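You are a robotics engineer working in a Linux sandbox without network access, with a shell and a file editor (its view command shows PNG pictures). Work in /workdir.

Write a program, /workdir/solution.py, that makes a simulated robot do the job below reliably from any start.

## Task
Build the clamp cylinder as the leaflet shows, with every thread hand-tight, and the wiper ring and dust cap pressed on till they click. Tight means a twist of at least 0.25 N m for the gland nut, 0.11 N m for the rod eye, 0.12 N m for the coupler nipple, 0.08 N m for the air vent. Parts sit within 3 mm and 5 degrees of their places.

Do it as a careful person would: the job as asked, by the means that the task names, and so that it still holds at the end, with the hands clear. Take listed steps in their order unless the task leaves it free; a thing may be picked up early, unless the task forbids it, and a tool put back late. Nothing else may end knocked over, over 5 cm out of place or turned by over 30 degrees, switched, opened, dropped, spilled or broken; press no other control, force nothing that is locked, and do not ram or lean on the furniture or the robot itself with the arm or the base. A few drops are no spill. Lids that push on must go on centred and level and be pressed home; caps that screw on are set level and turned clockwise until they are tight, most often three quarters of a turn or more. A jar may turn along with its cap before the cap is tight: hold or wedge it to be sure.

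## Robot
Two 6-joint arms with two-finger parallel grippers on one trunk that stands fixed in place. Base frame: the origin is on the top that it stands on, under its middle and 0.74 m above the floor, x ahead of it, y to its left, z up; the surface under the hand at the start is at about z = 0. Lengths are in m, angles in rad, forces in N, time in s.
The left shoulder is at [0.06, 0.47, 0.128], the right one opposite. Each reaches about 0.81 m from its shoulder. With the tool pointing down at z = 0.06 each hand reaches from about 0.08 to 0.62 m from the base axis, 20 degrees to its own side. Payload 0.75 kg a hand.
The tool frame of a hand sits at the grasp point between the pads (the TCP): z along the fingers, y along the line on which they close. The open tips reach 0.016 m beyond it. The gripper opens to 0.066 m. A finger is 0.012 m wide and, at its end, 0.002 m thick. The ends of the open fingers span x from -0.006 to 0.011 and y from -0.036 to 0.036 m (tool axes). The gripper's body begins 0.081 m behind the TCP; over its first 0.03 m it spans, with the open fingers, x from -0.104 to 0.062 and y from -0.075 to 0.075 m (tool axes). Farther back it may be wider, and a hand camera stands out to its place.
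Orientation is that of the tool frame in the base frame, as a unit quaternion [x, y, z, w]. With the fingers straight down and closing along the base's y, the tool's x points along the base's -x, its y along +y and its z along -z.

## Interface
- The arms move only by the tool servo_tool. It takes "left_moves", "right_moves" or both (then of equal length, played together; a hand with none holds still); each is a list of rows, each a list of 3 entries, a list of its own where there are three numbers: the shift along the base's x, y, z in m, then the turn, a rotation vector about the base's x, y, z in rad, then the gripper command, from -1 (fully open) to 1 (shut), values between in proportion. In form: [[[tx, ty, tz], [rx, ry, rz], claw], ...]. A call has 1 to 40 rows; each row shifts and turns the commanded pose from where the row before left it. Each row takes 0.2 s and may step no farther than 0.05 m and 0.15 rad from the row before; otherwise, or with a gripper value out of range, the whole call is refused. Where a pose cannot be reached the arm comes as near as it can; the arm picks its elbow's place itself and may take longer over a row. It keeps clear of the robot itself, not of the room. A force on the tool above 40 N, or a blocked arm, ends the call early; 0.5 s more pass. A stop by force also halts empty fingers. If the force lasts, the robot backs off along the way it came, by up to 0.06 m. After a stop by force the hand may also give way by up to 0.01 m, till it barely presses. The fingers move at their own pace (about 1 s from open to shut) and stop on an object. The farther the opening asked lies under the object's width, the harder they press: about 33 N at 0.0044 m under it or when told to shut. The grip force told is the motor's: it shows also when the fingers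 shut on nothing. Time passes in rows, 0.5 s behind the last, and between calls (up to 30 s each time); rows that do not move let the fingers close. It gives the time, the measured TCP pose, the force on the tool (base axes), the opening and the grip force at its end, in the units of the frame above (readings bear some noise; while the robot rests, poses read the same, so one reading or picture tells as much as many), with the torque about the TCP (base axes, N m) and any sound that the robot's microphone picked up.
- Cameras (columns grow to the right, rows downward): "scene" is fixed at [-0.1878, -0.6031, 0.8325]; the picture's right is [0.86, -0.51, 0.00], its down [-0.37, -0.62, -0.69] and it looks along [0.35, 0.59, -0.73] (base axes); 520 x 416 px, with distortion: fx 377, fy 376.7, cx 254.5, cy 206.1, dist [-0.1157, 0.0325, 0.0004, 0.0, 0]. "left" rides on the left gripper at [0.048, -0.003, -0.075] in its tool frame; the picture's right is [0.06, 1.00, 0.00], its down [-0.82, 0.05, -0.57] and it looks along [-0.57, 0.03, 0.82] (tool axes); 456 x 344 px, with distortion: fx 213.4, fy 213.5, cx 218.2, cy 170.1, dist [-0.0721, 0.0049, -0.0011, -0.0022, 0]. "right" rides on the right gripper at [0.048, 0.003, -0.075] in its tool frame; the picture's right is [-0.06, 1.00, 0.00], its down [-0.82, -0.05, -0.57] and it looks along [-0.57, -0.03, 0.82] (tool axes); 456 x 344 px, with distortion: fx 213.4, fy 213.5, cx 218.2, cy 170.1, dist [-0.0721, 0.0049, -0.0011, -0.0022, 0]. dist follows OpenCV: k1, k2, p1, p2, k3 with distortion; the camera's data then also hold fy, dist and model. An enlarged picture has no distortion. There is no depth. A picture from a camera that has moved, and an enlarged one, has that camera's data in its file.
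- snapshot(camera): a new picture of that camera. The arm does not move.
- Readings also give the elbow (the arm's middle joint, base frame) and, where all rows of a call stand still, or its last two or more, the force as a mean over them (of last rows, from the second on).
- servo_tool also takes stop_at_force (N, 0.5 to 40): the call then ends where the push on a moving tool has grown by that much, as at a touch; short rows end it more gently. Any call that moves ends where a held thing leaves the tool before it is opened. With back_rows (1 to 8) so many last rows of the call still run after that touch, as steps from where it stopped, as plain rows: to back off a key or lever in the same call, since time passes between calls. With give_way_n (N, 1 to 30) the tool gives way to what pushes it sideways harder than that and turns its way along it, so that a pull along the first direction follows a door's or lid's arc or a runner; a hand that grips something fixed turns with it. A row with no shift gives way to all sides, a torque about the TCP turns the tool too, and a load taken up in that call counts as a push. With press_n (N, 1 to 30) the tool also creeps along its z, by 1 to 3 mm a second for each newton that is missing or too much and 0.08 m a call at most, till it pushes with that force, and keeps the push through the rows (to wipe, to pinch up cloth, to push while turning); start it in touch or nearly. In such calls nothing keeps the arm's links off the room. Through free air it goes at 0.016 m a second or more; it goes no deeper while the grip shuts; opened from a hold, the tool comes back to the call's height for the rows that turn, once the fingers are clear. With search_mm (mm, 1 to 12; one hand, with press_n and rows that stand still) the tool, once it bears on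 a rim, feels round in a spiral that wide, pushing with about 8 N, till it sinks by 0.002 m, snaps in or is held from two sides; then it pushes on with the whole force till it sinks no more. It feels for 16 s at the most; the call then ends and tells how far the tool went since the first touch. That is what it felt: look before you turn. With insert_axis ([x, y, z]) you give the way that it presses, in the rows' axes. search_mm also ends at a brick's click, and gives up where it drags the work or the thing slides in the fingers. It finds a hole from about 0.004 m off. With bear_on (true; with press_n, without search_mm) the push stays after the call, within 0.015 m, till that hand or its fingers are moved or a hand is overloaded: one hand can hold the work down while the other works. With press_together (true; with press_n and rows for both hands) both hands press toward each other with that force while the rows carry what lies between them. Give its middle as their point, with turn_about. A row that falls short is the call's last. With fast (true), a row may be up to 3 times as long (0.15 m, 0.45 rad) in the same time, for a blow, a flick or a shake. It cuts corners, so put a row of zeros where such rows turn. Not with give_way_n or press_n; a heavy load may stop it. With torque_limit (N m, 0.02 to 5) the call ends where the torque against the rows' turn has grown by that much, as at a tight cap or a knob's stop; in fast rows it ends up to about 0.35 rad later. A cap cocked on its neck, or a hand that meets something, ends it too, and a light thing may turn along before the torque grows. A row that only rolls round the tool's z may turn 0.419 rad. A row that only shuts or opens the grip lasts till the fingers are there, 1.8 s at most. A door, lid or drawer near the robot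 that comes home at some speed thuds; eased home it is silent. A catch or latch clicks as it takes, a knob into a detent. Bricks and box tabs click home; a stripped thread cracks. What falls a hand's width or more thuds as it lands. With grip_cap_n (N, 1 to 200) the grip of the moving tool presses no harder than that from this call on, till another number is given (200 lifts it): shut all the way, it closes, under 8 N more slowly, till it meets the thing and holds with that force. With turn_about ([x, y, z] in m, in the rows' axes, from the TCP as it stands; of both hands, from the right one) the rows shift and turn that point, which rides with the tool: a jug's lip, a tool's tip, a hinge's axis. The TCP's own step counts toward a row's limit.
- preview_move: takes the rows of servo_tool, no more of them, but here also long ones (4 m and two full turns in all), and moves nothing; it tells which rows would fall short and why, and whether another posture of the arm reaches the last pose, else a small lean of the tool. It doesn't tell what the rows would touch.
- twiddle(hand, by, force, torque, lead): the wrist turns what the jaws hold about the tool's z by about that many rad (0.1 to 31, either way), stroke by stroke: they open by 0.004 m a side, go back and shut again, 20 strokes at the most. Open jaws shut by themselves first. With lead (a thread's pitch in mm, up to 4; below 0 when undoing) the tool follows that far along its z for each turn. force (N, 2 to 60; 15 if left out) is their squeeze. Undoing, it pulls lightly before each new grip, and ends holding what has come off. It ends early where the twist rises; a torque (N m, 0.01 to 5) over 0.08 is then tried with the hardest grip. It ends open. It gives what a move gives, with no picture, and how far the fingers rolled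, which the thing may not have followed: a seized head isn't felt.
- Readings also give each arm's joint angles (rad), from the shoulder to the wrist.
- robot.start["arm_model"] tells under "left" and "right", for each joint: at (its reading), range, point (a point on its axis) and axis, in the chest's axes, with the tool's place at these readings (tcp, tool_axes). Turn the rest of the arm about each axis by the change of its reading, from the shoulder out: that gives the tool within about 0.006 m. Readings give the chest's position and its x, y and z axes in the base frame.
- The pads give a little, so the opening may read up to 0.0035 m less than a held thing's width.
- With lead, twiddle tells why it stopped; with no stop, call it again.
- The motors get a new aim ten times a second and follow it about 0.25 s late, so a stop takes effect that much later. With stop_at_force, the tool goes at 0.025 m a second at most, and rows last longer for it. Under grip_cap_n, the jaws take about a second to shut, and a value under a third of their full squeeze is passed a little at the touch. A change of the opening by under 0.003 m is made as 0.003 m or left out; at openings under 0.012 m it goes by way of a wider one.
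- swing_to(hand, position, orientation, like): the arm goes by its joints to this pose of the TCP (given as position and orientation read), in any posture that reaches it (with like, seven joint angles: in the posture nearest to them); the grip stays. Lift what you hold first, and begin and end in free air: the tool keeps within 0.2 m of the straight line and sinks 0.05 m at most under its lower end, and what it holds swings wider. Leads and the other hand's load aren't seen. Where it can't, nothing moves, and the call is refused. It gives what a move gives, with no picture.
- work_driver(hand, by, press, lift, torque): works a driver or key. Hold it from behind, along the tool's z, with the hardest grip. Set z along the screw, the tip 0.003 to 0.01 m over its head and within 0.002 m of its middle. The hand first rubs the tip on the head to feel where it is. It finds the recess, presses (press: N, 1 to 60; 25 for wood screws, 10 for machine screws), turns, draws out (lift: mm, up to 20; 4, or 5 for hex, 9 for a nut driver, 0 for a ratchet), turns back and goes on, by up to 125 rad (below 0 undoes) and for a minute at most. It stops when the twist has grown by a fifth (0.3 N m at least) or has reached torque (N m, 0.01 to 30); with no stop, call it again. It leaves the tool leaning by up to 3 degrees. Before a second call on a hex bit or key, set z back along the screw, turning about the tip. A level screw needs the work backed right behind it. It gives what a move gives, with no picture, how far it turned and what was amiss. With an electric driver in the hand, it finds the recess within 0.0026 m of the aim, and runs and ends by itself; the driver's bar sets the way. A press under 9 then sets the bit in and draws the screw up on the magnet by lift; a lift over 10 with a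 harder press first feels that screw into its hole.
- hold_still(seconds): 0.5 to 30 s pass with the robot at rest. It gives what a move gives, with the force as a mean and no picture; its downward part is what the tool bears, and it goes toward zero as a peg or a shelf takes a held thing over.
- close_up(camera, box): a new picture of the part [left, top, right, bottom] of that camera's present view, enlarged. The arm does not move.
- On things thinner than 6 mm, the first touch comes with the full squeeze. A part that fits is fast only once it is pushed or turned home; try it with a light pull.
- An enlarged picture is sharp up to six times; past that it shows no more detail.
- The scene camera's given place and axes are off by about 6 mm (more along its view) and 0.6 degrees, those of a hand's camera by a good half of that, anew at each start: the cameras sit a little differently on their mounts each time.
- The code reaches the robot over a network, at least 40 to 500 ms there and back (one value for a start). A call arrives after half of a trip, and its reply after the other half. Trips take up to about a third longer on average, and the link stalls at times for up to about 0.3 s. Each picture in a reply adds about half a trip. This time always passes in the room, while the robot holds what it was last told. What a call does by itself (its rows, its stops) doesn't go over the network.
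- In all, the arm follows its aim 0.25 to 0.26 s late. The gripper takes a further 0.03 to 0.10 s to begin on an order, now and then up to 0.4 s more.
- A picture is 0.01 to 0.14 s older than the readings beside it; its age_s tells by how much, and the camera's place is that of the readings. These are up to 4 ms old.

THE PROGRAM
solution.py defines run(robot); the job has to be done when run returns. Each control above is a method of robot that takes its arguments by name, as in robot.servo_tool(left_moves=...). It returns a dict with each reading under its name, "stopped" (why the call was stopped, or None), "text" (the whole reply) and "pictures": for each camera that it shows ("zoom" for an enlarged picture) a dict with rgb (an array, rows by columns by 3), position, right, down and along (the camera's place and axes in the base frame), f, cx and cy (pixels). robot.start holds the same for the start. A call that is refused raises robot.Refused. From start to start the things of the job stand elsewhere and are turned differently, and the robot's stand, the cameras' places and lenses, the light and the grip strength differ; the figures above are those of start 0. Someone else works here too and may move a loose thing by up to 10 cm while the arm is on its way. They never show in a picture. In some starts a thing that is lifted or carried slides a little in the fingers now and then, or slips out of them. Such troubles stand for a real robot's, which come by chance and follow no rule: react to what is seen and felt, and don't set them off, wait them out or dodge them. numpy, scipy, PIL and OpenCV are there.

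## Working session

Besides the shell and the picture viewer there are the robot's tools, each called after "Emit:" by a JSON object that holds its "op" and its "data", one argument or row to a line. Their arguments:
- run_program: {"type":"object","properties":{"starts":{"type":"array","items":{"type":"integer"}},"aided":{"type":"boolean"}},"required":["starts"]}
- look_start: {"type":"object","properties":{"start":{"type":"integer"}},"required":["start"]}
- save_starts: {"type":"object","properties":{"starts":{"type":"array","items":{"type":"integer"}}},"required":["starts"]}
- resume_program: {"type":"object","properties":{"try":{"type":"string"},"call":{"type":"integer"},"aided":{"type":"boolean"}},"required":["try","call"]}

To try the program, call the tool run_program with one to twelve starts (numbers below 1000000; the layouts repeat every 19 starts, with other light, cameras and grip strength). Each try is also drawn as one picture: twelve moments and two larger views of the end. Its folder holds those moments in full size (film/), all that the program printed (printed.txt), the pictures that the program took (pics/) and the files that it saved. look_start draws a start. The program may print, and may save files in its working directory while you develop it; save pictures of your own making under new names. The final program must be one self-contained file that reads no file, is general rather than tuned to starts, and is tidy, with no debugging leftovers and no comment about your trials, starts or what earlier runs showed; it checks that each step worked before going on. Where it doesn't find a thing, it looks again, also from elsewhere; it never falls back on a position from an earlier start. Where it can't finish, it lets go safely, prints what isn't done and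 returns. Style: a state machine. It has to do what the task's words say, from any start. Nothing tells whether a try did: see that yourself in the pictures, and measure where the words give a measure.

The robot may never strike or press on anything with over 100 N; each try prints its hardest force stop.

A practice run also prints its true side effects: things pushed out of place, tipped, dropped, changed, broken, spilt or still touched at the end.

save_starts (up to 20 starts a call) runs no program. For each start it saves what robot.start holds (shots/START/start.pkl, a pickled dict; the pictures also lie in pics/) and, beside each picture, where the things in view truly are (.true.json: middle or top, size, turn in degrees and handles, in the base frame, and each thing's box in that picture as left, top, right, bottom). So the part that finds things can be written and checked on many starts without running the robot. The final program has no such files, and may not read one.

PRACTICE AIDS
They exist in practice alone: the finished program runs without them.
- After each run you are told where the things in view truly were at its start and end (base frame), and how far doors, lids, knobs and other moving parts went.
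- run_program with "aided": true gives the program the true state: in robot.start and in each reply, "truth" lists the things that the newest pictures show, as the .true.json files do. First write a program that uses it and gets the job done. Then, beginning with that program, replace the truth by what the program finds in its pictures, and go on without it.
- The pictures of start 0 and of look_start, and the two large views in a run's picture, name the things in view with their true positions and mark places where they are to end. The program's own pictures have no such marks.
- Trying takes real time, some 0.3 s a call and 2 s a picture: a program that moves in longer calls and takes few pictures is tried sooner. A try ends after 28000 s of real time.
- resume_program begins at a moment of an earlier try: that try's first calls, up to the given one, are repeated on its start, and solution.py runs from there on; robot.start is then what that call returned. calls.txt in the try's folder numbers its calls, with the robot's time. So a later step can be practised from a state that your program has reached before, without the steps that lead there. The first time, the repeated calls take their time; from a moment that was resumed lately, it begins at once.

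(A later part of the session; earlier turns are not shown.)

```bash
cd /workdir; cat src/70_plan.py src/30_shapes.py
```

```text
# ---------------------------------------------------------------- planning

YAWS = np.arange(24) * PI / 12


def stands(pose):
    return pose[2, 2] > 0.9


class Grasp:
    """A way for an arm to take a part at some pose.

    The hand has a yaw and a lean, and leans back by turn before it sets the part down.
    """

    def __init__(self, arm, part, pose, yaw, lean=0.0, turn=0.0):
        self.arm, self.part, self.pose = arm, part, pose
        self.yaw, self.lean, self.turn = yaw, lean, turn
        rotation = pointing(yaw, lean)
        sideways = abs(rotation[:, 1] @ pose[:3, 2]) < 0.5
        at_waist = stands(pose) or part.flats and sideways
        middle = carry(pose, Z * part.waist if at_waist else part.centre)
        aside = 0.7 * MM if part.torque and stands(pose) else 2.5 * MM
        tool = frame(middle - rotation @ [aside, 0, TIP - part.depth], rotation)
        self.tool = raised(tool, max(0, 1.5 * MM - carry(tool, FINGER_SKINS[0])[:, 2].min()))
        self.local = inverse(self.tool) @ pose
        top = carry(pose, part.points)[:, 2].max()
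        self.rise = max(40 * MM, top + TIP + 8 * MM - self.tool[2, 3])
        points = carry(self.local, part.points)
        self.width = 2 * abs(points[points[:, 2] < TIP + 2 * MM, 1]).max()
        self.gap, self.ease = OPEN, -np.inf


def holding(local, yaw, lean, axis):
    """The hand's rotation, near some yaw and lean, that puts the held part's axis along axis."""
    rotation = pointing(yaw, lean)
    return aligning(rotation @ local[:3, 2], axis) @ rotation


class Planner:
    """Chooses arms, grasps and stopovers on the table."""

    def __init__(self, world):
        self.world = world
        self.failed, self.carries = [], 0

    def obstacles(self, without):
        return self.world.bodies(without) + [WALLS]

    def ease(self, arm, tool, heights, gap, obstacles):
        """How easily the hand passes some heights above a pose: at best 1, and -inf if it can't."""
        postures = [arm.solve(raised(tool, height)) for height in heights]
        if any(q is None for q in postures) or np.ptp(postures, axis=0).max() > 1:
            return -np.inf
        points, room = hand_skin(gap), 2 * carry(tool, PALM_SKIN)[:, 2].min()
        for q in postures:
            room = min(room, arm.room(q, points, obstacles))
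            if room < 0:
                return -np.inf
        return min(room / 0.008 - 0.5, 0.9 + room / 0.3) - max(map(arm.strain, postures))

    def grasp(self, arm, part, pose, leans=(0,), turn=0.0):
        """The easiest grasp of a part at some pose."""
        if abs(pose[2, 2]) < 0.9:
            yaws = heading(-pose[:3, 2]) + np.arange(1 if turn else 4) * PI / 2
        elif part.flats:
            yaws = heading(pose[:3, 0]) + np.arange(part.flats) * 2 * PI / part.flats
        else:
            yaws = YAWS
        obstacles = self.obstacles([part] if part.parent is None else self.assembly())
        options = [Grasp(arm, part, pose, yaw, lean, turn) for yaw in yaws for lean in leans]
        for grasp in options:
            if grasp.width > 60 * MM or arm.solve(grasp.tool) is None \
                    or clearance(carry(grasp.tool, PALM_SKIN), [(part.shape, pose)]) < 2 * MM:
                continue
            for spare, cost in ((20 * MM, 0), (10 * MM, 0.3)):
                gap = min(grasp.width + spare, OPEN)
                ease = self.ease(arm, grasp.tool, np.linspace(0, grasp.rise, 3), gap, obstacles) - cost
                if ease > grasp.ease:
                    grasp.ease, grasp.gap = ease, gap
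                if ease > 0.6:
                    break
            grasp.ease -= 0.4 * abs(grasp.lean) * (not turn) + 0.5 * abs(grasp.local[1, 2])
            grasp.ease -= 0.5 * sum(norm(difference(grasp.tool, old) * [9, 9, 9, 1, 1, 1]) < 0.5
                                    for old in self.failed)
        return max(options, key=lambda grasp: grasp.ease)

    def turning(self, arm, part, pose):
        return self.grasp(arm, part, pose, [0.87], PI / 2)

    # mounting

    def assembly(self):
        base = self.world.base
        return [base] + [part for part in self.world.parts if part.parent is base]

    def over_port(self, part, local, yaw, height):
        """The tool's pose that holds a part upright, its foot at some height on its way."""
        rotation = holding(local, yaw, 0, Z)
        foot = carry(self.world.base.pose, part.port + Z * height)
        return frame(foot - rotation @ local[:3, 3], rotation)

    def mounting(self, arm, part, local):
        """The ease and the yaw of the best way down; a thread starts where the hand can turn far."""
        obstacles, options = self.obstacles(self.assembly()), []
        heights = np.linspace(0, part.rims[0] + 10 * MM - part.entry, 3)
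        for yaw in YAWS:
            tool = self.over_port(part, local, yaw, part.entry)
            ease = self.ease(arm, tool, heights, part.width, obstacles)
            if part.torque and ease > -np.inf:
                ease += 0.15 * (self.free_roll(arm, arm.solve(tool), 1) - 5)
            options.append((ease, yaw))
        return max(options)

    def free_roll(self, arm, q, way):
        """How far the hand can turn from a posture, clockwise (1) or back (-1)."""
        obstacles, points = self.obstacles(self.assembly()), hand_skin(OPEN)
        limit = 2.95 - way * q[5]
        for angle in np.arange(0.2, limit + 0.2, 0.2):
            tool = arm.tool_at(q) @ spin(way * min(angle, limit))
            if clearance(carry(tool, points), obstacles, 0.01) < 6 * MM:
                return angle - 0.2
        return max(limit, 0)

    # stopovers

    def free_cells(self, part, arms):
        """Places on the table with room around them that suit the arms, the best first."""
        cells = grid(np.arange(-0.01, 0.5, 0.015), np.arange(-0.5, 0.5, 0.015), [0.01])
        room = gaps(cells, self.obstacles([part])) - part.size[:2].max() / 2
        merit = np.minimum(room, 0.06) - 0.02 * norm(cells - part.middle, axis=1)
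        for arm in arms:
            reach = norm((cells - arm.shoulder)[:, :2], axis=1)
            merit -= 0.2 * np.maximum(abs(reach - 0.34) - 0.07, 0) + (reach > 0.57)
        merit[room < 12 * MM] = -1
        while merit.max() > -0.5:
            cell = cells[merit.argmax()]
            merit[norm(cells - cell, axis=1) < 0.04] = -1
            yield cell

    def laying(self, grasp, local, cell, yaw):
        """The tool's pose that sets a part down at a cell."""
        part, lean = grasp.part, grasp.lean - grasp.turn
        if not grasp.turn:
            tilt = angle_between(grasp.pose[:3, 2], Z)
        else:
            tilt = 0 if grasp.pose[2, 2] > -0.9 else min(part.tilts, key=lambda tilt: abs(tilt - PI / 2))
        level = unit(pointing(yaw, lean) @ local[:3, 2] * [1, 1, 0])
        tool = frame(rotation=holding(local, yaw, lean, np.cos(tilt) * Z + np.sin(tilt) * level))
        shift = cell - carry(tool @ local, part.centre)
        shift[2] = -carry(tool @ local, part.points)[:, 2].min()
        return frame(shift) @ tool

    def outlook(self, part, pose, fitters):
        """How near a part at some pose is to being mounted; each stopover costs 1."""
        if stands(pose):
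            return max([-2] + [min(self.grasp(arm, part, pose).ease, ease) for arm, ease in fitters.items()])
        return max(self.turning(arm, part, pose).ease - (1 if arm in fitters else 1.3)
                   for arm in self.world.arms) - (pose[2, 2] < -0.9)

    def stopover(self, grasp, local, fitters):
        """The merit, cell and hand's yaw of the best place to set a part down for another grasp."""
        arm, part = grasp.arm, grasp.part
        obstacles, best = self.obstacles([part]), (-np.inf, None, None)
        lists = [self.free_cells(part, {arm, other}) for other in self.world.arms
                 if other in fitters or other is arm]
        cells = (cell for pair in itertools.zip_longest(*lists) for cell in pair if cell is not None)
        for count, cell in enumerate(itertools.islice(cells, 16)):
            options = []
            for yaw in YAWS[::2]:
                tool = self.laying(grasp, local, cell, yaw)
                ease = self.ease(arm, tool, (0, 0.02, 0.05), grasp.width + 16 * MM, obstacles)
                if ease > -np.inf and clearance(carry(tool @ local, part.points), obstacles) > 10 * MM:
                    options.append((ease, yaw, tool @ local))
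            options.sort(key=lambda option: -option[0])
            for ease, yaw, laid in options[:1] if options and stands(options[0][2]) else options:
                merit = 0.5 * ease + self.outlook(part, laid, fitters) - 0.02 * count
                if merit > best[0]:
                    best = merit, cell, yaw
            if best[0] > 1.2 - 0.1 * count:
                break
        return best

    def fitters(self, part):
        """The arms that can mount a part, and how easily."""
        local = Grasp(None, part, np.eye(4), 0).local
        eases = {arm: self.mounting(arm, part, local)[0] for arm in self.world.arms}
        return {arm: ease for arm, ease in eases.items() if ease > max(eases.values()) - 0.5}

    def plan(self, part):
        """The next grasp of a part, and whether it is the one that mounts it."""
        fitters, pose, options = self.fitters(part), part.pose, [(-np.inf, None, False)]
        if not fitters:
            raise Trouble(f"no arm can reach the place of the {part}")
        for arm in fitters if stands(pose) else []:
            grasp = self.grasp(arm, part, pose)
            options.append((1.5 * min(grasp.ease, fitters[arm]) + 1, grasp, True))
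        for turn, arm in itertools.product([False] if stands(pose) else [True, False], self.world.arms):
            if max(option[0] for option in options) > 1.2 - (not turn and not stands(pose)):
                break
            grasp = self.turning(arm, part, pose) if turn else self.grasp(arm, part, pose, (-0.6, -0.3, 0, 0.3))
            if grasp.ease > -np.inf:
                merit = self.stopover(grasp, grasp.local, fitters)[0] + grasp.ease - 1
                options.append((merit - (0 if turn else 0.5 * self.carries), grasp, False))
        _, grasp, mounts = max(options, key=lambda option: option[0])
        if grasp is None:
            raise Trouble(f"no way to take the {part}")
        return grasp, mounts
# ---------------------------------------------------------------- the things, in mm

VENT_PORT, NIPPLE_PORT = (-60, 0, 88), (74, 0, 54)
VENT_HOLE, NIPPLE_HOLE = (28, 0, 20), (-28, 0, 20)

SHAPES = {
    "cylinder body": [
        box((-61.8, 94.9), (-37.8, 37.8), (1.2, 11)),
        box((57, 91), (-17, 17), (12, 54)),
        box((-72, -20), (-12, 12), (67.1, 88)),
        Lathe([(25.9, 22), (25.9, 96.5), (23.4, 96.5), (23.4, 111.9)]),
        bore(20.8, 24.5, 111.9), bore(5.9, -12, 0, VENT_PORT), bore(7.5, -12, 0, NIPPLE_PORT),
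        *(bore(5.4, 1, 12, (x, y, 0)) for x in (-50, 82) for y in (-27, 27))],
    "fitting holder": [
        box((-55, 55), (-26, 26), (0, 20)),
        bore(5.6, -15, 0, VENT_HOLE), bore(7.2, -15, 0, NIPPLE_HOLE)],
    "air vent": [
        Lathe([(3.5, 0), (4.8, 1.5), (4.8, 9)]), prism(6, 17, (9.3, 18.7)),
        Lathe([(7, 19), (5.5, 30)])],
    "coupler nipple": [
        Lathe([(5, 0), (6.5, 1.5), (6.5, 10)]), prism(6, 22, (10.3, 20.7)),
        Lathe([(7.6, 21), (7.6, 37), (5, 40)])],
    "dust cap": [Lathe([(11.5, 0), (11.5, 21), (10, 22.6)]), bore(8, 0, 19)],
    "piston rod": [
        Lathe([(19.5, 0.5), (19.5, 14)]),
        Lathe([(9, 14), (9, 141), (6, 144), (6, 156.5), (4, 159)])],
    "stop tube": [Lathe([(13, 0.5), (13, 29.5)]), bore(9.5, 0.5, 29.5)],
    "return spring": [Lathe([(17.7, 1), (17.7, 52)]), bore(14.3, 1, 52)],
    "guide bush": [Lathe([(19.6, 0.5), (19.6, 14), (23, 14), (23, 21.6)]), bore(9.55, 0.5, 21.6)],
    "rod seal": [Lathe([(15, 0), (15, 8)]), bore(9.5, 0, 8)],
    "gland nut": [
        Lathe([(29, 0), (29, 28.4), (27, 32.9), (12.2, 32.9), (12.2, 39)]),
        bore(9.6, 29, 39), bore(24, 0, 29)],
    "wiper ring": [Lathe([(17.4, 0.3), (17.4, 11.8)]), bore(13, 0.3, 7), bore(9.4, 7, 11.8)],
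    "rod eye": [
        Lathe([(12, 0), (12, 16), (7, 21)]), bore(6.5, 0, 15),
        Lathe([(17, -7), (17, 7)], (0, 0, 35), X * PI / 2),
        bore(6.25, -7, 7, (0, 0, 35), X * PI / 2)],
    "leaflet": [Block([(x, y, z) for x in (-210, 210)
                       for y, z in ((-96, 0), (96, 0), (96, 265))])],
}

TRUNK = [
    Lathe([(51, 0), (51, 55), (42, 55), (42, 90)]),
    Lathe([(24, 0), (24, 700)], (20, 0, 30), -Y * 0.31)]
ARM_FOOT = [Lathe([(105, 0), (105, 11)]), Lathe([(67, 0), (67, 85)]), Lathe([(45, 85), (45, 160)]),
            box((-195, 0), (-50, 50), (0, 65))]
KEEP_OUT = [Lathe([(96, 0), (109, 40), (100, 80), (94, 120), (80, 160), (70, 195)])]
WALLS = ([box((620, 800), (-800, 800), (0, 700)), box((-400, 800), (655, 800), (0, 700)),
          box((-400, 800), (-800, -655), (0, 700))], np.eye(4))

FINGERS = [[Block([(x, side * y, z) for xs, ys, z in (
    ((-2.7, 8.6), (0, 2.2), 15.8), ((-18, 22), (2, 24), -44),
    ((-21, 25), (4, 24), -62), ((-16, 20), (5, 26), -81)) for x in xs for y in ys])]
    for side in (-1, 1)]
PALM = [
    box((-35, 35), (-75, 75), (-115, -81)),
    box((-118, -30), (-28, 28), (-150, -83)),
    box((30, 62), (-10, 10), (-115, -68)),
    box((-32, 32), (-32, 32), (-225, -115))]


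def skin(shape, spacing):
    return np.vstack([solid.skin(spacing) for solid in shape if not solid.cut])


FINGER_SKINS = [skin(finger, 5 * MM) for finger in FINGERS]
PALM_SKIN = skin(PALM, 12 * MM)
LINK = [Lathe([(38, 0), (38, 305)])]


def fingers(gap):
    """Both fingers as bodies in the tool frame."""
    return [(finger, frame(Y * side * gap / 2)) for finger, side in zip(FINGERS, (-1, 1))]


def hand_skin(gap):
    return np.vstack([PALM_SKIN, FINGER_SKINS[0] - Y * gap / 2, FINGER_SKINS[1] + Y * gap / 2])
```

```bash
cd /workdir; cat dev/drive.py dev/summ.py dev/ed.py build.py
```

```text
"""dev wrapper: logs, checkpoints"""
import sol,pickle,glob,traceback,time
from sol import *
from harness import *
import harness
STATES='survey choose pick set_down insert fasten press screw regrip let_go check recover stop align'.split()
class Halt(Exception): pass
CFG={'stop':None}
def instrument():
    spy(sol)
    F0=sol.Fit
    for nm in('measure_held','measure_mounted'):
        def mk(nm,m0):
            def m(w,arm,part,*a,**k):
                fits=[]
                class F(F0):
                    def __init__(s,view,shape,guess,spread,others=(),*a,**k): F0.__init__(s,view,shape,guess,spread,others,*a,**k);s.o=others;fits.append(s)
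                sol.Fit=F;old=part.local
                try: r=m0(w,arm,part,*a,**k)
                finally: sol.Fit=F0
                n=w.link.robot.n
                log('  ',n,nm[8:].upper(),part,r,'e',[round(float(f.score),2) for f in fits],'n',[f.count for f in fits][:2],mm(part.local[:3,3]),'axis',mm(part.local[:3,2]),'change',mm(difference(part.local,old)))
                if fits: shot(fits[0].view,[part.body],f'{n:04d} {nm[8:]} {part}',fits[0].o)
                return r
            return m
        setattr(sol.World,nm,mk(nm,getattr(sol.World,nm)))
    for nm in STATES:
        if not hasattr(sol.Job,nm): continue
        def mk(nm,m0):
            def m(job):
                w=job.world;p=job.todo[0] if job.todo else None
                log(f"== {nm} {p} call {w.link.robot.n} t{w.link.last['time']:.0f}",'' if p is None or p.pose is None else f'{mm(p.pose[:3,3])} tilt {np.degrees(angle_between(p.pose[:3,2],Z)):.1f}')
                if nm in('choose','insert','fasten','set_down') or CFG.get('all'):
                    r=w.link.robot;w.link.robot=None;pickle.dump((r.n,job,nm),open(f"ck_{r.n:04d}_{nm}_{p.name.split()[-1] if p else ''}.pkl",'wb'));w.link.robot=r
                if CFG['stop'] and CFG['stop'](job,nm): raise Halt
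                t=time.process_time()
                try: r=m0(job)
                except Trouble as e: log('!! TROUBLE',nm,e);raise
                if nm=='choose' and job.grasp and job.todo: g=job.grasp;log(f'   plan {g.arm.side} yaw {g.yaw:.2f} lean {g.lean} turn {g.turn:.1f} ease {g.ease:.2f} gap {mm(g.gap)} mounts {job.mounts} cpu {time.process_time()-t:.1f}')
                return r
            m.__name__=nm
            return m
        setattr(sol.Job,nm,mk(nm,getattr(sol.Job,nm)))
    s0=sol.Arm.settle
    def st(a,G,*x,**k):
        n=a.link.robot.n;m=difference(a.tool,G);r=s0(a,G,*x,**k);log('     settled',r,mm(m),'->',mm(difference(a.tool,G)),'in',a.link.robot.n-n);return r
    sol.Arm.settle=st
    l0=sol.Job.lower
    def lo(j,h,*a,**k):
        r=l0(j,h,*a,**k);b=j.world.base;log('     lower to',mm(h),r,mm((inverse(b.pose)@j.part.pose)[:3,3]-j.part.port));return r
    sol.Job.lower=lo
def job_for(robot,ck=None):
    if ck is None: return Job(Logged(robot)),None
    run,n=ck.split('/')
    n,job,nm=pickle.load(open(sorted(glob.glob(f'/workdir/runs/{run}*/ck_{int(n):04d}*.pkl'))[0],'rb'))
    w=job.world;w.link.robot=Logged(robot);w.link.robot.n=n;w.link.last.update(robot.start)
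    for p,new in zip(w.parts,parts_in_order()):
        p.__dict__.update({k:v for k,v in new.__dict__.items() if k not in('spot','parent','local','last_seen')})
    for k,v in dict(levels=[],efforts=0).items(): job.__dict__.setdefault(k,v)
    for t in w.things: t.shape=SHAPES[t.name]
    return job,getattr(job,nm)
def drive(robot,ck=None,stop=None,then=None,pre=None):
    instrument();CFG['stop']=stop
    job,state=job_for(robot,ck)
    if pre: state=pre(job) or state
    try: job.run(state) if state else job.run()
    except Halt:
        CFG['stop']=None
        if then: then(job)
    return job
import sys,re,glob
def summ(d,only=None):
    L=open(d+'/dbg.txt').read().split('\n');out={};cur=None;st=''
    for i,l in enumerate(L):
        m=re.match(r'== (\w+) (.*) call (\d+) t(\d+)',l)
        if m:
            st,cur=m[1],m[2].split()[-1];o=out.setdefault(cur,[f'@{m[3]}'])
            if st in('pick','set_down','insert','recover','align'): o.append({'pick':'P','set_down':'D','insert':'I','recover':'REC','align':'A'}[st])
            continue
        if cur is None: continue
        if l.startswith('!!'): o.append('!'+l[11:70].replace('stopped in row','r'))
        elif 'MOUNTED' in l:
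            m=re.search(r'(True|False) e \[(.*?)\] n .*?\] \[(.*?)\]',l);e=[float(x) for x in m[2].split(',')][1:] or [0]
            o.append(f"m{m[3].split()[2]}({max(e):.2f})"[:].replace('0.','.',0)+('' if m[1]=='True' else 'X'))
        elif 'HELD' in l and 'False' in l: o.append('heldX')
        elif 'search_mm' in l: o.append('S')
        elif 'snap' in l: o.append('snap'+re.search(r"press_n': (\d+)",l)[1] if 'press_n' in l else 'snap?')
        elif 'crack' in l or 'thud' in l: o.append('<'+l.split('heard')[1][:12]+'>')
        elif 'torque grew' in l: o.append('T')
        elif st=='screw' and re.search(r'servo \w 1 ',l) and 'torque_limit' not in l: o.append(re.search(r'Tz (\S+)',l)[1])
        elif 'settled False' in l: o.append('sX')
        if 'out of reach' in l: o.append('oor')
    for k,v in out.items():
        if not only or k in only: print(' ',k,' '.join(v))
for r in sys.argv[1].split(','):
    for d in sorted(glob.glob(f'/workdir/runs/{r}*')):
        print(d[14:]);summ(d,sys.argv[2:])
import os
def sub(f,a,b,n=1):
    f=[os.path.join('/workdir/src',x) for x in os.listdir('/workdir/src') if x.startswith(str(f))][0]
    s=open(f).read();assert s.count(a)>=1,(f,a);open(f,'w').write(s.replace(a,b,n))
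def span(f,a,b,new):
    """replace from a up to (not including) b"""
    f=[os.path.join('/workdir/src',x) for x in os.listdir('/workdir/src') if x.startswith(str(f))][0]
    s=open(f).read();i=s.index(a);j=s.index(b,i+1) if b else len(s);open(f,'w').write(s[:i]+new+s[j:])
import glob,sys
s='\n\n'.join(open(f).read() for f in sorted(glob.glob('/workdir/src/*.py')))
open('/workdir/dev/sol.py','w').write(s)
if 'final' in sys.argv: open('/workdir/solution.py','w').write(s)
```

```bash
cd /workdir; cat src/50_view.py src/55_calib.py; cat dev/harness.py
```

```text
# ---------------------------------------------------------------- pictures

# Colours as log(red / green) and log(blue / green), less those of the table.
TINTS = {"grey": (-0.38, 0.11), "green": (-0.7, -0.25), "blue": (-0.55, 0.6), "red": (0.5, 0.03),
         "brass": (-0.1, -0.42), "wood": (-0.19, -0.16)}


class View:
    """One picture of a hand camera, free of distortion."""

    def __init__(self, picture, arm):
        rgb = np.asarray(picture["rgb"])
        self.f, self.middle = picture["f"], np.array([picture["cx"], picture["cy"]])
        self.size = np.array(rgb.shape[1::-1])
        if "dist" in picture:
            lens = np.array([[self.f, 0, self.middle[0]], [0, picture["fy"], self.middle[1]], Z])
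            ideal = np.array([[self.f, 0, self.middle[0]], [0, self.f, self.middle[1]], Z])
            rgb = cv2.undistort(rgb, lens, np.array(picture["dist"], float), None, ideal)
        self.rgb = rgb
        self.tones = cv2.GaussianBlur(np.sqrt(rgb.astype(np.float32) / 255), (0, 0), 0.8)
        self.arm, self.q, self.gap = arm, arm.q_of(picture), arm.gap
        self.slopes, self.tints = {}, {}
        logs = np.log(cv2.GaussianBlur(rgb.astype(np.float32), (0, 0), 0.8) + 4)
        colour = logs[..., ::2] - logs[..., 1:2]
        reddish = (abs(colour - [0.5, -0.17]) < 0.24).all(-1) & (rgb[..., 0] > 70)
        if "dist" in picture and reddish.mean() > 0.08:
            arm.table_colour = np.median(colour[reddish], axis=0)
        self.colour = (colour - arm.table_colour).astype(np.float32)

    @property
    def tool(self):
        return self.arm.tool_at(self.q)

    @property
    def pose(self):
        return self.tool @ self.arm.mount

    def fingers(self):
        tool = self.tool
        return [(shape, tool @ pose) for shape, pose in fingers(self.gap)]

    def project(self, points):
        seen = carry(inverse(self.pose), points)
        return seen[..., :2] / np.maximum(seen[..., 2:], 2 * MM) * self.f + self.middle

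    def rays(self, pixels):
        slopes = (np.asarray(pixels, float) - self.middle) / self.f
        return np.concatenate([slopes, np.ones_like(slopes[..., :1])], -1) @ self.pose[:3, :3].T

    def on_level(self, pixels, height):
        """Where the rays through some pixels meet a level plane."""
        rays, eye = self.rays(pixels), self.pose[:3, 3]
        return eye + rays * (height - eye[2]) / np.minimum(rays[..., 2:], -1e-3)

    def pixel_size(self, point):
        return carry(inverse(self.pose), point)[2] / self.f

    def contains(self, pixels, margin=4):
        return ((pixels > margin) & (pixels < self.size - 1 - margin)).all(-1)

    def tint(self, name):
        """How strongly each pixel shows a tint, from 0 to 1."""
        if name not in self.tints:
            if name == "table":
                strength = np.clip(2 - norm(self.colour, axis=-1) / 0.1, 0, 1)
            else:
                pure = np.array(TINTS[name])
                along = self.colour @ pure / (pure @ pure)
                aside = abs(self.colour @ [-pure[1], pure[0]]) / (pure @ pure)
                strength = np.clip((along - 0.3) / 0.45, 0, 1) \
                    * np.clip((0.65 - aside / np.maximum(along, 0.3)) / 0.25, 0, 1)
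            self.tints[name] = strength.astype(np.float32)
        return self.tints[name]

    def cover(self, bodies):
        """The mask of the pixels that the bodies cover."""
        mask = np.zeros(self.size[::-1], np.uint8)
        to_camera = inverse(self.pose)
        for shape, pose in bodies:
            for solid in shape:
                points = carry(pose, solid.points)
                points = points[carry(to_camera, points)[:, 2] > 5 * MM]
                if len(points) > 2 and not solid.cut:
                    corners = self.project(points).clip(-2e4, 2e4).round().astype(np.int32)
                    cv2.fillConvexPoly(mask, cv2.convexHull(corners), 1)
        return mask

    def outline(self, shape, pose, others=()):
        """The visible edge points of a body, with their pixels and normals."""
        eye = self.pose[:3, 3]
        spacing = max(1.2 * MM, 6 * self.pixel_size(pose[:3, 3]))
        edges = [solid.edges(carry(inverse(pose), eye), spacing) for solid in shape]
        points, directions = map(np.vstack, zip(*edges))
        points, directions = carry(pose, points), directions @ pose[:3, :3].T
        pixels = self.project(points)
        tangents = self.project(points + directions * 0.1 * MM) - pixels
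        shown = self.contains(pixels)
        shown[shown] = ~hidden(points[shown], eye, [(shape, pose), *self.fingers(), *others])
        return points[shown], pixels[shown], unit(tangents[shown] @ [[0, 1], [-1, 0]])

    def find_edges(self, pixels, normals, reach):
        """The offset of the best edge along each normal, and its weight."""
        half = int(np.ceil(2 * reach)) + 3
        offsets = np.arange(-half, half + 1) * 0.5
        profiles = 0
        for aside in (-1.5, 0, 1.5):
            probes = ((pixels + aside * normals @ [[0, 1], [-1, 0]])[:, None]
                      + normals[:, None] * offsets[:, None]).astype(np.float32)
            profiles = profiles + cv2.remap(self.tones, probes, None, cv2.INTER_LINEAR,
                                            borderMode=cv2.BORDER_REPLICATE) / 3
        slope = norm(profiles[:, 2:] - profiles[:, :-2], axis=2)
        before, here, after = slope[:, :-2], slope[:, 1:-1], slope[:, 2:]
        offsets = offsets[2:-2]
        merit = ((here >= after) & (here > before)) * np.minimum(here, 0.06) \
            * np.exp(-0.5 * (offsets / (0.6 * reach)) ** 2)
        best = np.arange(len(pixels)), merit.argmax(1)
        bow = np.minimum(before[best] - 2 * here[best] + after[best], -1e-9)
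        weights = np.clip((here[best] - 0.008) / 0.03, 0, 1) * (merit[best] > 0)
        shifts = np.clip(0.25 * (before[best] - after[best]) / bow, -0.5, 0.5)
        return offsets[best[1]] + shifts, weights

    def agreement(self, pixels, normals, shifts, blur):
        """For each shift, how well the picture's edges run along an outline (up to 1)."""
        if blur not in self.slopes:
            tones = cv2.GaussianBlur(self.tones, (0, 0), blur) if blur else self.tones
            dx, dy = (cv2.Sobel(tones, cv2.CV_32F, *d) * np.hypot(1, blur) / 8 for d in ((1, 0), (0, 1)))
            self.slopes[blur] = np.dstack([(dx * dx).sum(2), (dx * dy).sum(2), (dy * dy).sum(2)])
        probes = (shifts[:, None] + pixels).astype(np.float32)
        xx, xy, yy = np.moveaxis(cv2.remap(self.slopes[blur], probes, None, cv2.INTER_LINEAR), -1, 0)
        u, v = normals.T
        across = np.maximum(xx * u * u + 2 * xy * u * v + yy * v * v, 0)
        energy = xx + yy + 1e-9
        return ((2 * (across / energy) ** 2 - 0.75) / 1.25 * energy / (energy + 0.012 ** 2)).mean(1)

    def filling(self, tint, body, others, shifts):
        """For each shift, how well a tint fills a body's silhouette and ends there (up to 1)."""
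        inside, blocked = self.cover([body]), self.cover([*self.fingers(), *others])
        width = max(2.5, 0.14 * np.sqrt(inside.sum()))
        around = cv2.distanceTransform(1 - inside, cv2.DIST_L2, 3)
        means = []
        for mask in (inside > 0, (around > 1) & (around < 1 + width)):
            pixels = np.argwhere(mask & (blocked == 0))[:, ::-1]
            if len(pixels) < 10:
                return np.zeros(len(shifts))
            pixels = pixels[np.linspace(0, len(pixels) - 1, 199).astype(int)]
            probes = (shifts[:, None] + pixels).astype(np.float32)
            means.append(cv2.remap(self.tint(tint), probes, None, cv2.INTER_NEAREST).mean(1))
        return means[0] - means[1]


class Fit:
    """A body's pose, drawn onto the edges in a view.

    The spread tells how far the pose may be from the first guess: shifts along
    and turns about the given axes.
    """

    def __init__(self, view, shape, guess, spread, others=(), axes=np.eye(3), reach=2 * MM):
        self.view, self.pose, self.score, self.count = view, guess, 0.0, 0
        scale = max(min(view.pixel_size(carry(guess, solid.centre)) for solid in shape), 0.02 * MM)
        prior = np.kron(np.eye(2), axes.T) / np.array(spread)[:, None]
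        fine = max(1.5, 0.4 * MM / scale)
        for reach in np.geomspace(max(reach / scale, 2 * fine), fine, 5):
            points, pixels, normals = view.outline(shape, self.pose, others)
            if len(points) < 12:
                self.score = 0.0
                return
            offsets, weights = view.find_edges(pixels, normals, reach)
            jacobian = self.jacobian(points, normals)
            step, drift = np.zeros(6), prior @ difference(self.pose, guess)
            for _ in range(4):
                misses = jacobian @ step - offsets
                trust = weights / (1 + (4 * misses / reach) ** 2) / (0.8 * reach) ** 2
                self.hessian = jacobian.T @ (jacobian * trust[:, None])
                self.gradient = jacobian.T @ (trust * misses)
                change = np.linalg.solve(self.hessian + prior.T @ prior,
                                         -self.gradient - prior.T @ (drift + prior @ step))
                step += change
            self.gradient += self.hessian @ change
            self.pose = nudged(self.pose, step)
        _, pixels, normals = view.outline(shape, self.pose, others)
        self.count = len(pixels)
        if self.count:
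            self.score = view.agreement(pixels, normals, np.zeros((1, 2)), 0)[0]

    def jacobian(self, points, normals):
        """How a nudge of the pose moves the edge points along their normals."""
        camera = self.view.pose
        seen = carry(inverse(camera), points)
        pulls = np.c_[normals, -(normals * seen[:, :2]).sum(1) / seen[:, 2]]
        pulls = pulls * self.view.f / seen[:, 2:] @ camera[:3, :3].T
        return np.c_[pulls, np.cross(points - self.pose[:3, 3], pulls)]
# ---------------------------------------------------------------- calibration

class Spot:
    """Where a thing stands or lies on the table, for as long as it stays there."""

    def __init__(self, pose):
        self.pose = pose


class Sighting:
    """A fit of a thing at a spot, boiled down to a weighted measure of its pose."""

    def __init__(self, fit, spot):
        view = fit.view
        self.arm, self.q, self.camera = view.arm, view.q, view.pose
        self.spot, self.pose = spot, fit.pose
        ray = fit.pose[:3, 3] - self.camera[:3, 3]
        sway = np.vstack([np.cross(np.eye(3), ray).T, np.eye(3)]) * 0.002
        doubt = sway @ sway.T + np.diag([0.3 * MM] * 3 + [0.01] * 3) ** 2
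        doubt[:3, :3] += np.outer(ray, ray) * (0.004 + 0.02 / np.sqrt(fit.count)) ** 2
        soften = np.linalg.inv(np.eye(6) + fit.hessian @ doubt)
        values, vectors = np.linalg.eigh(soften @ fit.hessian)
        keep = values > 4
        self.root = vectors.T[keep] * np.sqrt(values[keep, None])
        self.bias = vectors.T[keep] @ soften @ fit.gradient / np.sqrt(values[keep])

    def linearised(self):
        """Its weighted miss, and how that changes with joints, mount and spot."""
        tool, points, axes = self.arm.chain(self.q + self.arm.offsets)
        camera, place = tool @ self.arm.mount, self.spot.pose[:3, 3]
        points = np.vstack([points, np.tile(camera[:3, 3], (3, 1))])
        axes = np.vstack([axes, tool[:3, :3].T])
        turning = -np.c_[np.cross(axes, place - points), axes].T
        shifting = -np.vstack([tool[:3, :3], np.zeros((3, 3))])
        change = np.c_[turning[:, :6], shifting, turning[:, 6:], np.eye(6)[:, [0, 1, 5]]]
        then = self.camera @ inverse(camera)
        miss = self.root @ difference(then @ self.spot.pose, self.pose) + self.bias
        return miss, self.root @ np.kron(np.eye(2), then[:3, :3]) @ change


def calibrate(arms, sightings, rounds=3):
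    """Adjusts joint offsets, camera mounts and spots to all the sightings."""
    spots = list(dict.fromkeys(sighting.spot for sighting in sightings))
    prior = np.repeat([0.03, 3 * MM, 0.005], [6, 3, 3]) ** -2.0
    first = 12 * len(arms)
    for _ in range(rounds if sightings else 0):
        state = np.concatenate([np.r_[arm.offsets, difference(arm.mount, arm.given_mount)]
                                for arm in arms] + [np.zeros(3 * len(spots))])
        hessian = np.diag(np.r_[np.tile(prior, len(arms)), np.tile([1, 1, 10], len(spots))])
        gradient = hessian @ state
        rows = [sighting.linearised() for sighting in sightings]
        usual = max(8, 3 * np.median([miss @ miss for miss, _ in rows]))
        for sighting, (miss, change) in zip(sightings, rows):
            which = np.r_[12 * arms.index(sighting.arm) + np.arange(12),
                          first + 3 * spots.index(sighting.spot) + np.arange(3)]
            weight = 1 / (1 + miss @ miss / usual)
            hessian[np.ix_(which, which)] += weight * change.T @ change
            gradient[which] += weight * change.T @ miss
        step = np.linalg.solve(hessian, -gradient)
        for arm, part in zip(arms, step[:first].reshape(-1, 12)):
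            arm.offsets, arm.mount = arm.offsets + part[:6], nudged(arm.mount, part[6:])
        for spot, (x, y, yaw) in zip(spots, step[first:].reshape(-1, 3)):
            spot.pose = nudged(spot.pose, np.array([x, y, 0, 0, 0, yaw]))
"""dev only: logs calls and pictures"""
import pickle,numpy as np,cv2,time
np.set_printoptions(precision=4,suppress=True,linewidth=200)
class Logged:
    def __init__(s,robot):
        s._r=robot;s.start=robot.start;s.Refused=robot.Refused;s.f=open('log.pkl','wb');s.n=0;s.put('start',{},robot.start)
    def put(s,name,a,r):
        r=dict(r)
        if r.get('pictures'):
            r['pictures']={k:dict(p,rgb=cv2.imencode('.png',np.asarray(p['rgb']))[1]) for k,p in r['pictures'].items()}
        pickle.dump((s.n,name,a,r),s.f);s.f.flush()
    def __getattr__(s,name):
        def f(**a):
            r=getattr(s._r,name)(**a);s.n+=1;s.put(name,a,r);return r
        return f
def load(d):
    f=open(d+'/log.pkl','rb');out=[]
    while 1:
        try: e=pickle.load(f)
        except EOFError: return out
        for p in (e[3].get('pictures') or {}).values(): p['rgb']=cv2.imdecode(p['rgb'],1)
        out.append(e)
def spy_match(sol):
    m0=sol.match
    def m(view,thing,guesses,*a):
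        f=m0(view,thing,guesses,*a)
        if view.f>220: print('   zoom',view.arm.link.robot.n,thing.name,'-' if f is None else f'q{f.quality:.2f} e{f.score:.2f} n{f.count} {sol.carry(f.pose,thing.centre).round(3)}')
        return f
    sol.match=m
def save(w,name,extra=None):
    r=w.link.robot;w.link.robot=None;pickle.dump((r.n,w,extra),open(f'ck_{name}_{r.n}.pkl','wb'));w.link.robot=r
def restore(robot,path):
    import glob
    n,w,extra=pickle.load(open(glob.glob('/workdir/runs/'+path+'*.pkl')[0],'rb'));w.link.robot=Logged(robot);w.link.robot.n=n;w.link.last.update(robot.start);return w
_log=None
def log(*a):
    global _log
    if _log is None: _log=open('dbg.txt','a')
    print(*a,file=_log,flush=True)
def _nm(sh):
    import sol
    for k,v in sol.SHAPES.items():
        if len(v)==len(sh) and all(abs(a.centre-b.centre).max()<2e-3 and abs(a.radius-b.radius)<2e-3 for a,b in zip(v,sh)): return k
def mm(x): return (np.asarray(x)*1e3).round(1)
def shot(view,bodies,name,others=(),sc=1):
    with open('fits.pkl','ab') as f: pickle.dump(dict(name=name,jpg=cv2.imencode('.jpg',view.rgb,[1,97])[1],f=view.f,middle=view.middle,tool=view.tool,cam=view.pose,gap=view.gap,table=view.arm.table_colour,pose=bodies[0][1],others=[(_nm(sh),P) for sh,P in others]),f)
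    im=cv2.resize(view.rgb[:,:,::-1].copy(),None,fx=sc,fy=sc)
    for sh,P in bodies:
        for u in view.outline(sh,P,others)[1]: cv2.circle(im,tuple(np.round(((u+.5)*sc-.5)*16).astype(int)),16,(0,255,0),-1,cv2.LINE_AA,4)
    cv2.putText(im,name,(4,14),0,.5,(255,255,0),1);cv2.imwrite(f'v_{name.replace(" ","_")}.png',im)
def spy(sol,draw=True):
    m0=sol.match
    def m(view,thing,guesses,reach,spread,others,*a,**k):
        f=m0(view,thing,guesses,reach,spread,others,*a,**k)
        if view.f>220:
            n=view.arm.link.robot.n
            log('   zoom',n,thing.name,'-' if f is None else f'q{f.quality:.2f} e{f.score:.2f} n{f.count} {mm(sol.carry(f.pose,thing.centre))}',mm(sol.difference(f.pose,guesses[0])) if f and len(guesses)==1 else '')
            if draw and len(guesses)==1: shot(view,[(thing.shape,f.pose if f else guesses[0])],f'{n:04d} {thing.name}',others)
        return f
    sol.match=m
    c0=sol.Link.call
    def c(s,control,**a):
        r=c0(s,control,**a)
        if control not in('snapshot','close_up'):
            side=a.get('hand') or ('left' if 'left_moves' in a else 'right')
            log('  ',s.robot.n,f"t{r['time']:.0f}",control[:5],side[0],len(a.get(side+'_moves',[])),{k:v for k,v in a.items() if 'moves' not in k and k!='hand'} or '',mm(r[side+'_position']),'F',' '.join(f'{x:.0f}' for x in r[side+'_ft_force']),'Tz',r[side+'_ft_torque'][2],'roll',r[side+'_joint angles'][6],'gap',round(r[side+'_finger_gap']*1e3,1),round(r[side+'_grip_force']),r['stopped'] or '',' '.join(l for l in r['text'].split('\n') if not l.startswith(('time','left','right','chest','pictures','stopped','stops')) or 'out of reach' in l)[:300],{k:v for k,v in r.items() if not k.startswith(('left','right','chest','stopped')) and k not in('time','text','pictures','truth','stops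 so far','heard')} or '')
        return r
    sol.Link.call=c
```

```bash
cd /workdir; python3 dev/summ.py 042; ls runs | tail -8; ls runs/042*18 | head -20
```

```text
042_start10
  vent @0 P !pick the air vent is not where it was REC P D P D P I m84.3(0.71) m83.9(0.67) m83.6(0.74) m83.3(0.72) m83.(0.72) m82.9(0.70) m82.5(0.72) m82.3(0.71) m82.2(0.72) m81.8(0.71) m82.(0.70) m81.7(0.73) m81.5(0.70) m81.3(0.72) m81.(0.73) m80.8(0.73) m80.4(0.72) m80.4(0.74) m80.(0.72) m80.2(0.76) m80.(0.74) m79.7(0.71)
042_start11
  vent @0 P D P D P I m81.8(0.74) m81.5(0.75) m80.9(0.74) m80.6(0.74) m80.4(0.75) m80.(0.74) m79.6(0.76) m79.3(0.75) m78.8(0.75) m78.5(0.77) m78.(0.73) T 0.26 0.24 0.25 0.25 0.26 0.26 0.31 A m77.9(0.68)
  nipple @244 P !pick the coupler nipple is not where it was REC P D P D P I m46.3(0.43) m45.2(0.40) m44.3(0.40) m45.(0.40) T 0.44 0.56 A m43.9(0.40)
  cap @369 P D P I snap15 m65.(0.81)
  rod @408 P D P I m23.8(0.64)
  tube @460 P D P I m44.(0.60)
  spring @504 P !pick the fingers did not close on the return spring REC P !pick the fingers did not close on the return spring REC P !pick the fingers did not close on the return spring REC P !pick the fingers did not close on the return spring REC P !pick the fingers did not close on the return spring REC P !pick the fingers did not close on the return spring REC P D P I m45.2(0.38)
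  bush @605 P D P I m96.5(0.88)
  seal @656 P D P I m119.5(0.91)
  nut @709 P I m104.(0.83) m102.4(0.82) m101.(0.84) m99.6(0.83) T -0.18 0.43 0.6 0.78 A m99.2(0.79)
  ring @788 P I snap20 m130.6(0.62)
  eye @827 P D P I m175.8(0.55) m175.(0.54) m174.1(0.52) m173.3(0.52) m172.3(0.52) m171.9(0.52) m171.1(0.52) T 0.13 0.27 0.26 0.24 0.3 0.24 0.3 0.3 0.38 A m169.(0.53) A m169.7(0.60) T 0.15 0.35 0.4 A m171.(0.56) T 0.19 0.27 0.41 A m170.2(0.60) T 0.24 0.37 0.45 A m170.(0.46) T 0.17 0.24 0.39 0.34 A m170.2(0.58) T 0.13 0.38 0.36 A m169.6(0.50) T 0.18 0.24 0.38 0.36 A m170.3(0.58) T 0.15 0.25 0.27 0.25 0.39 A m169.6(0.49) T 0.16 0.28 0.22 0.32 0.3 0.28 0.33 A m170.2(0.61) T 0.26 0.29 0.33 A m169.5(0.49) T 0.17 0.34 0.39 A m170.2(0.60) T 0.24 0.26 0.27 0.41 A m169.7(0.51) T 0.15 0.3 0.38 A m169.(0.52) A m170.3(0.60) T 0.11 0.25 0.29 0.48 A m171.1(0.56) T 0.11 0.3 0.37 A m170.2(0.58) T 0.21 0.35 0.4 A m170.6(0.57) T 0.22 0.24 0.28 0.31 0.4 A m170.2(0.60) T 0.16 0.28 0.26 0.39 A m169.5(0.51) T 0.18 0.28 0.28 0.27 0.3 0.41 A m168.9(0.53)
042_start18
  vent @0 P D P I m82.9(0.72) m81.9(0.74) m81.1(0.71) m80.1(0.70) T 0.39 0.53 A m79.7(0.74)
  nipple @154 P D P D heldX !set_down r 1 (right hand): the held thing left REC P D P I m47.4(0.50) m46.3(0.50) m45.(0.48) m43.7(0.47) T 0.06 0.52 0.6 A m43.(0.46)
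  cap @291 P I snap10 m65.(0.76)
  rod @316 P I m24.4(0.62)
  tube @345 P D P I m43.8(0.71)
  spring @399 P D P I m49.2(0.48) !regrip something is in the hand's way REC m45.3(0.49)
  bush @458 P D P I m97.7(0.80)
  seal @504 P D P I m122.6(0.87) m120.(0.86)
  nut @570 P I m104.2(0.82) m102.7(0.83) m101.4(0.85) m100.(0.83) T 0.17 0.61 0.66 A m99.8(0.79)
  ring @660 P I snap20 m131.1(0.69)
  eye @691 P D P I m174.8(0.56) m174.1(0.47) m174.(0.51) m173.2(0.50) m172.8(0.49) m171.3(0.47) m170.1(0.49) T 0.1 0.15 0.33 0.28 0.3 0.27 0.32 0.36 A m169.9(0.53) T 0.2 0.35 0.43 A m171.7(0.54) T 0.26 0.29 0.43 A m170.9(0.57) T 0.21 0.33 0.43 A m170.1(0.52) T 0.16 0.27 0.3 0.32 0.41 A m169.8(0.45) T 0.28 0.41 A m170.(0.47) T 0.14 0.28 0.46 A m169.7(0.50) T 0.19 0.38 0.4 A m170.7(0.60) T 0.18 0.4 0.44 A m171.7(0.53) T 0.2 0.33 0.37 A m169.9(0.55) T 0.25 0.35 A m169.9(0.52) T 0.22 0.39 0.34 A m170.4(0.60) T 0.19 0.34 0.28 0.32 0.38 A m170.8(0.58) T 0.18 0.47 0.43 A m169.9(0.56) T 0.18 0.28 0.42 A m171.4(0.55) T 0.23 0.33 0.37 A m170.1(0.59) T 0.15 0.33 0.42 A m171.1(0.53) T 0.19 0.38 0.44 A m170.(0.57) T 0.15 0.27 0.41 A m170.4(0.55) T 0.17 0.34 0.38 A m170.1(0.48) T 0.18 0.3 0.37 A m170.9(0.57)
042_start4
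  vent @0 P D P I m82.5(0.71) m81.8(0.71) m80.9(0.71) m80.2(0.72) T 0.33 0.37 A m79.4(0.79)
  nipple @173 P heldX D heldX P D P I S m47.5(0.43) m47.4(0.42) m47.(0.42) m46.6(0.42) m45.9(0.38) m45.5(0.41) m45.1(0.39) m44.6(0.36) m43.9(0.42) m43.2(0.43) m43.3(0.42) T 0.15 0.27 0.26 0.31 0.29 0.27 0.29 0.29 0.42 A m43.1(0.48)
  cap @364 P D P I snap15 m65.1(0.81)
  rod @409 P I m24.3(0.71)
  tube @439 P I m43.7(0.69)
  spring @467 P I m54.2(0.51) !regrip r 6 (left hand): the force on the tool  REC m43.5(0.50)
  bush @498 P I m97.9(0.79)
  seal @527 P I m119.9(0.83)
  nut @558 P I m104.2(0.81) m103.2(0.79) m101.6(0.79) m100.3(0.79) T 0.02 0.34 0.4 0.42 0.39 0.27 0.28 0.26 0.26 0.31 0.5 0.53 !screw r 23 (left hand): the held thing left th REC !choose the gland nut is nowhere to be seen REC !choose the gland nut is nowhere to be seen REC !choose the gland nut is nowhere to be seen REC
038_start18
039_start18
040_start18
041_start18
042_start10
042_start11
042_start18
042_start4
calls.txt
ck_0066_choose_vent.pkl
ck_0075_set_down_vent.pkl
ck_0085_choose_vent.pkl
ck_0093_insert_vent.pkl
ck_0101_fasten_vent.pkl
ck_0113_fasten_vent.pkl
ck_0124_fasten_vent.pkl
ck_0134_fasten_vent.pkl
ck_0146_fasten_vent.pkl
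ck_0154_choose_nipple.pkl
ck_0163_set_down_nipple.pkl
ck_0174_choose_nipple.pkl
ck_0183_set_down_nipple.pkl
ck_0189_choose_nipple.pkl
ck_0201_set_down_nipple.pkl
ck_0211_choose_nipple.pkl
ck_0219_insert_nipple.pkl
ck_0229_fasten_nipple.pkl
ck_0242_fasten_nipple.pkl
```

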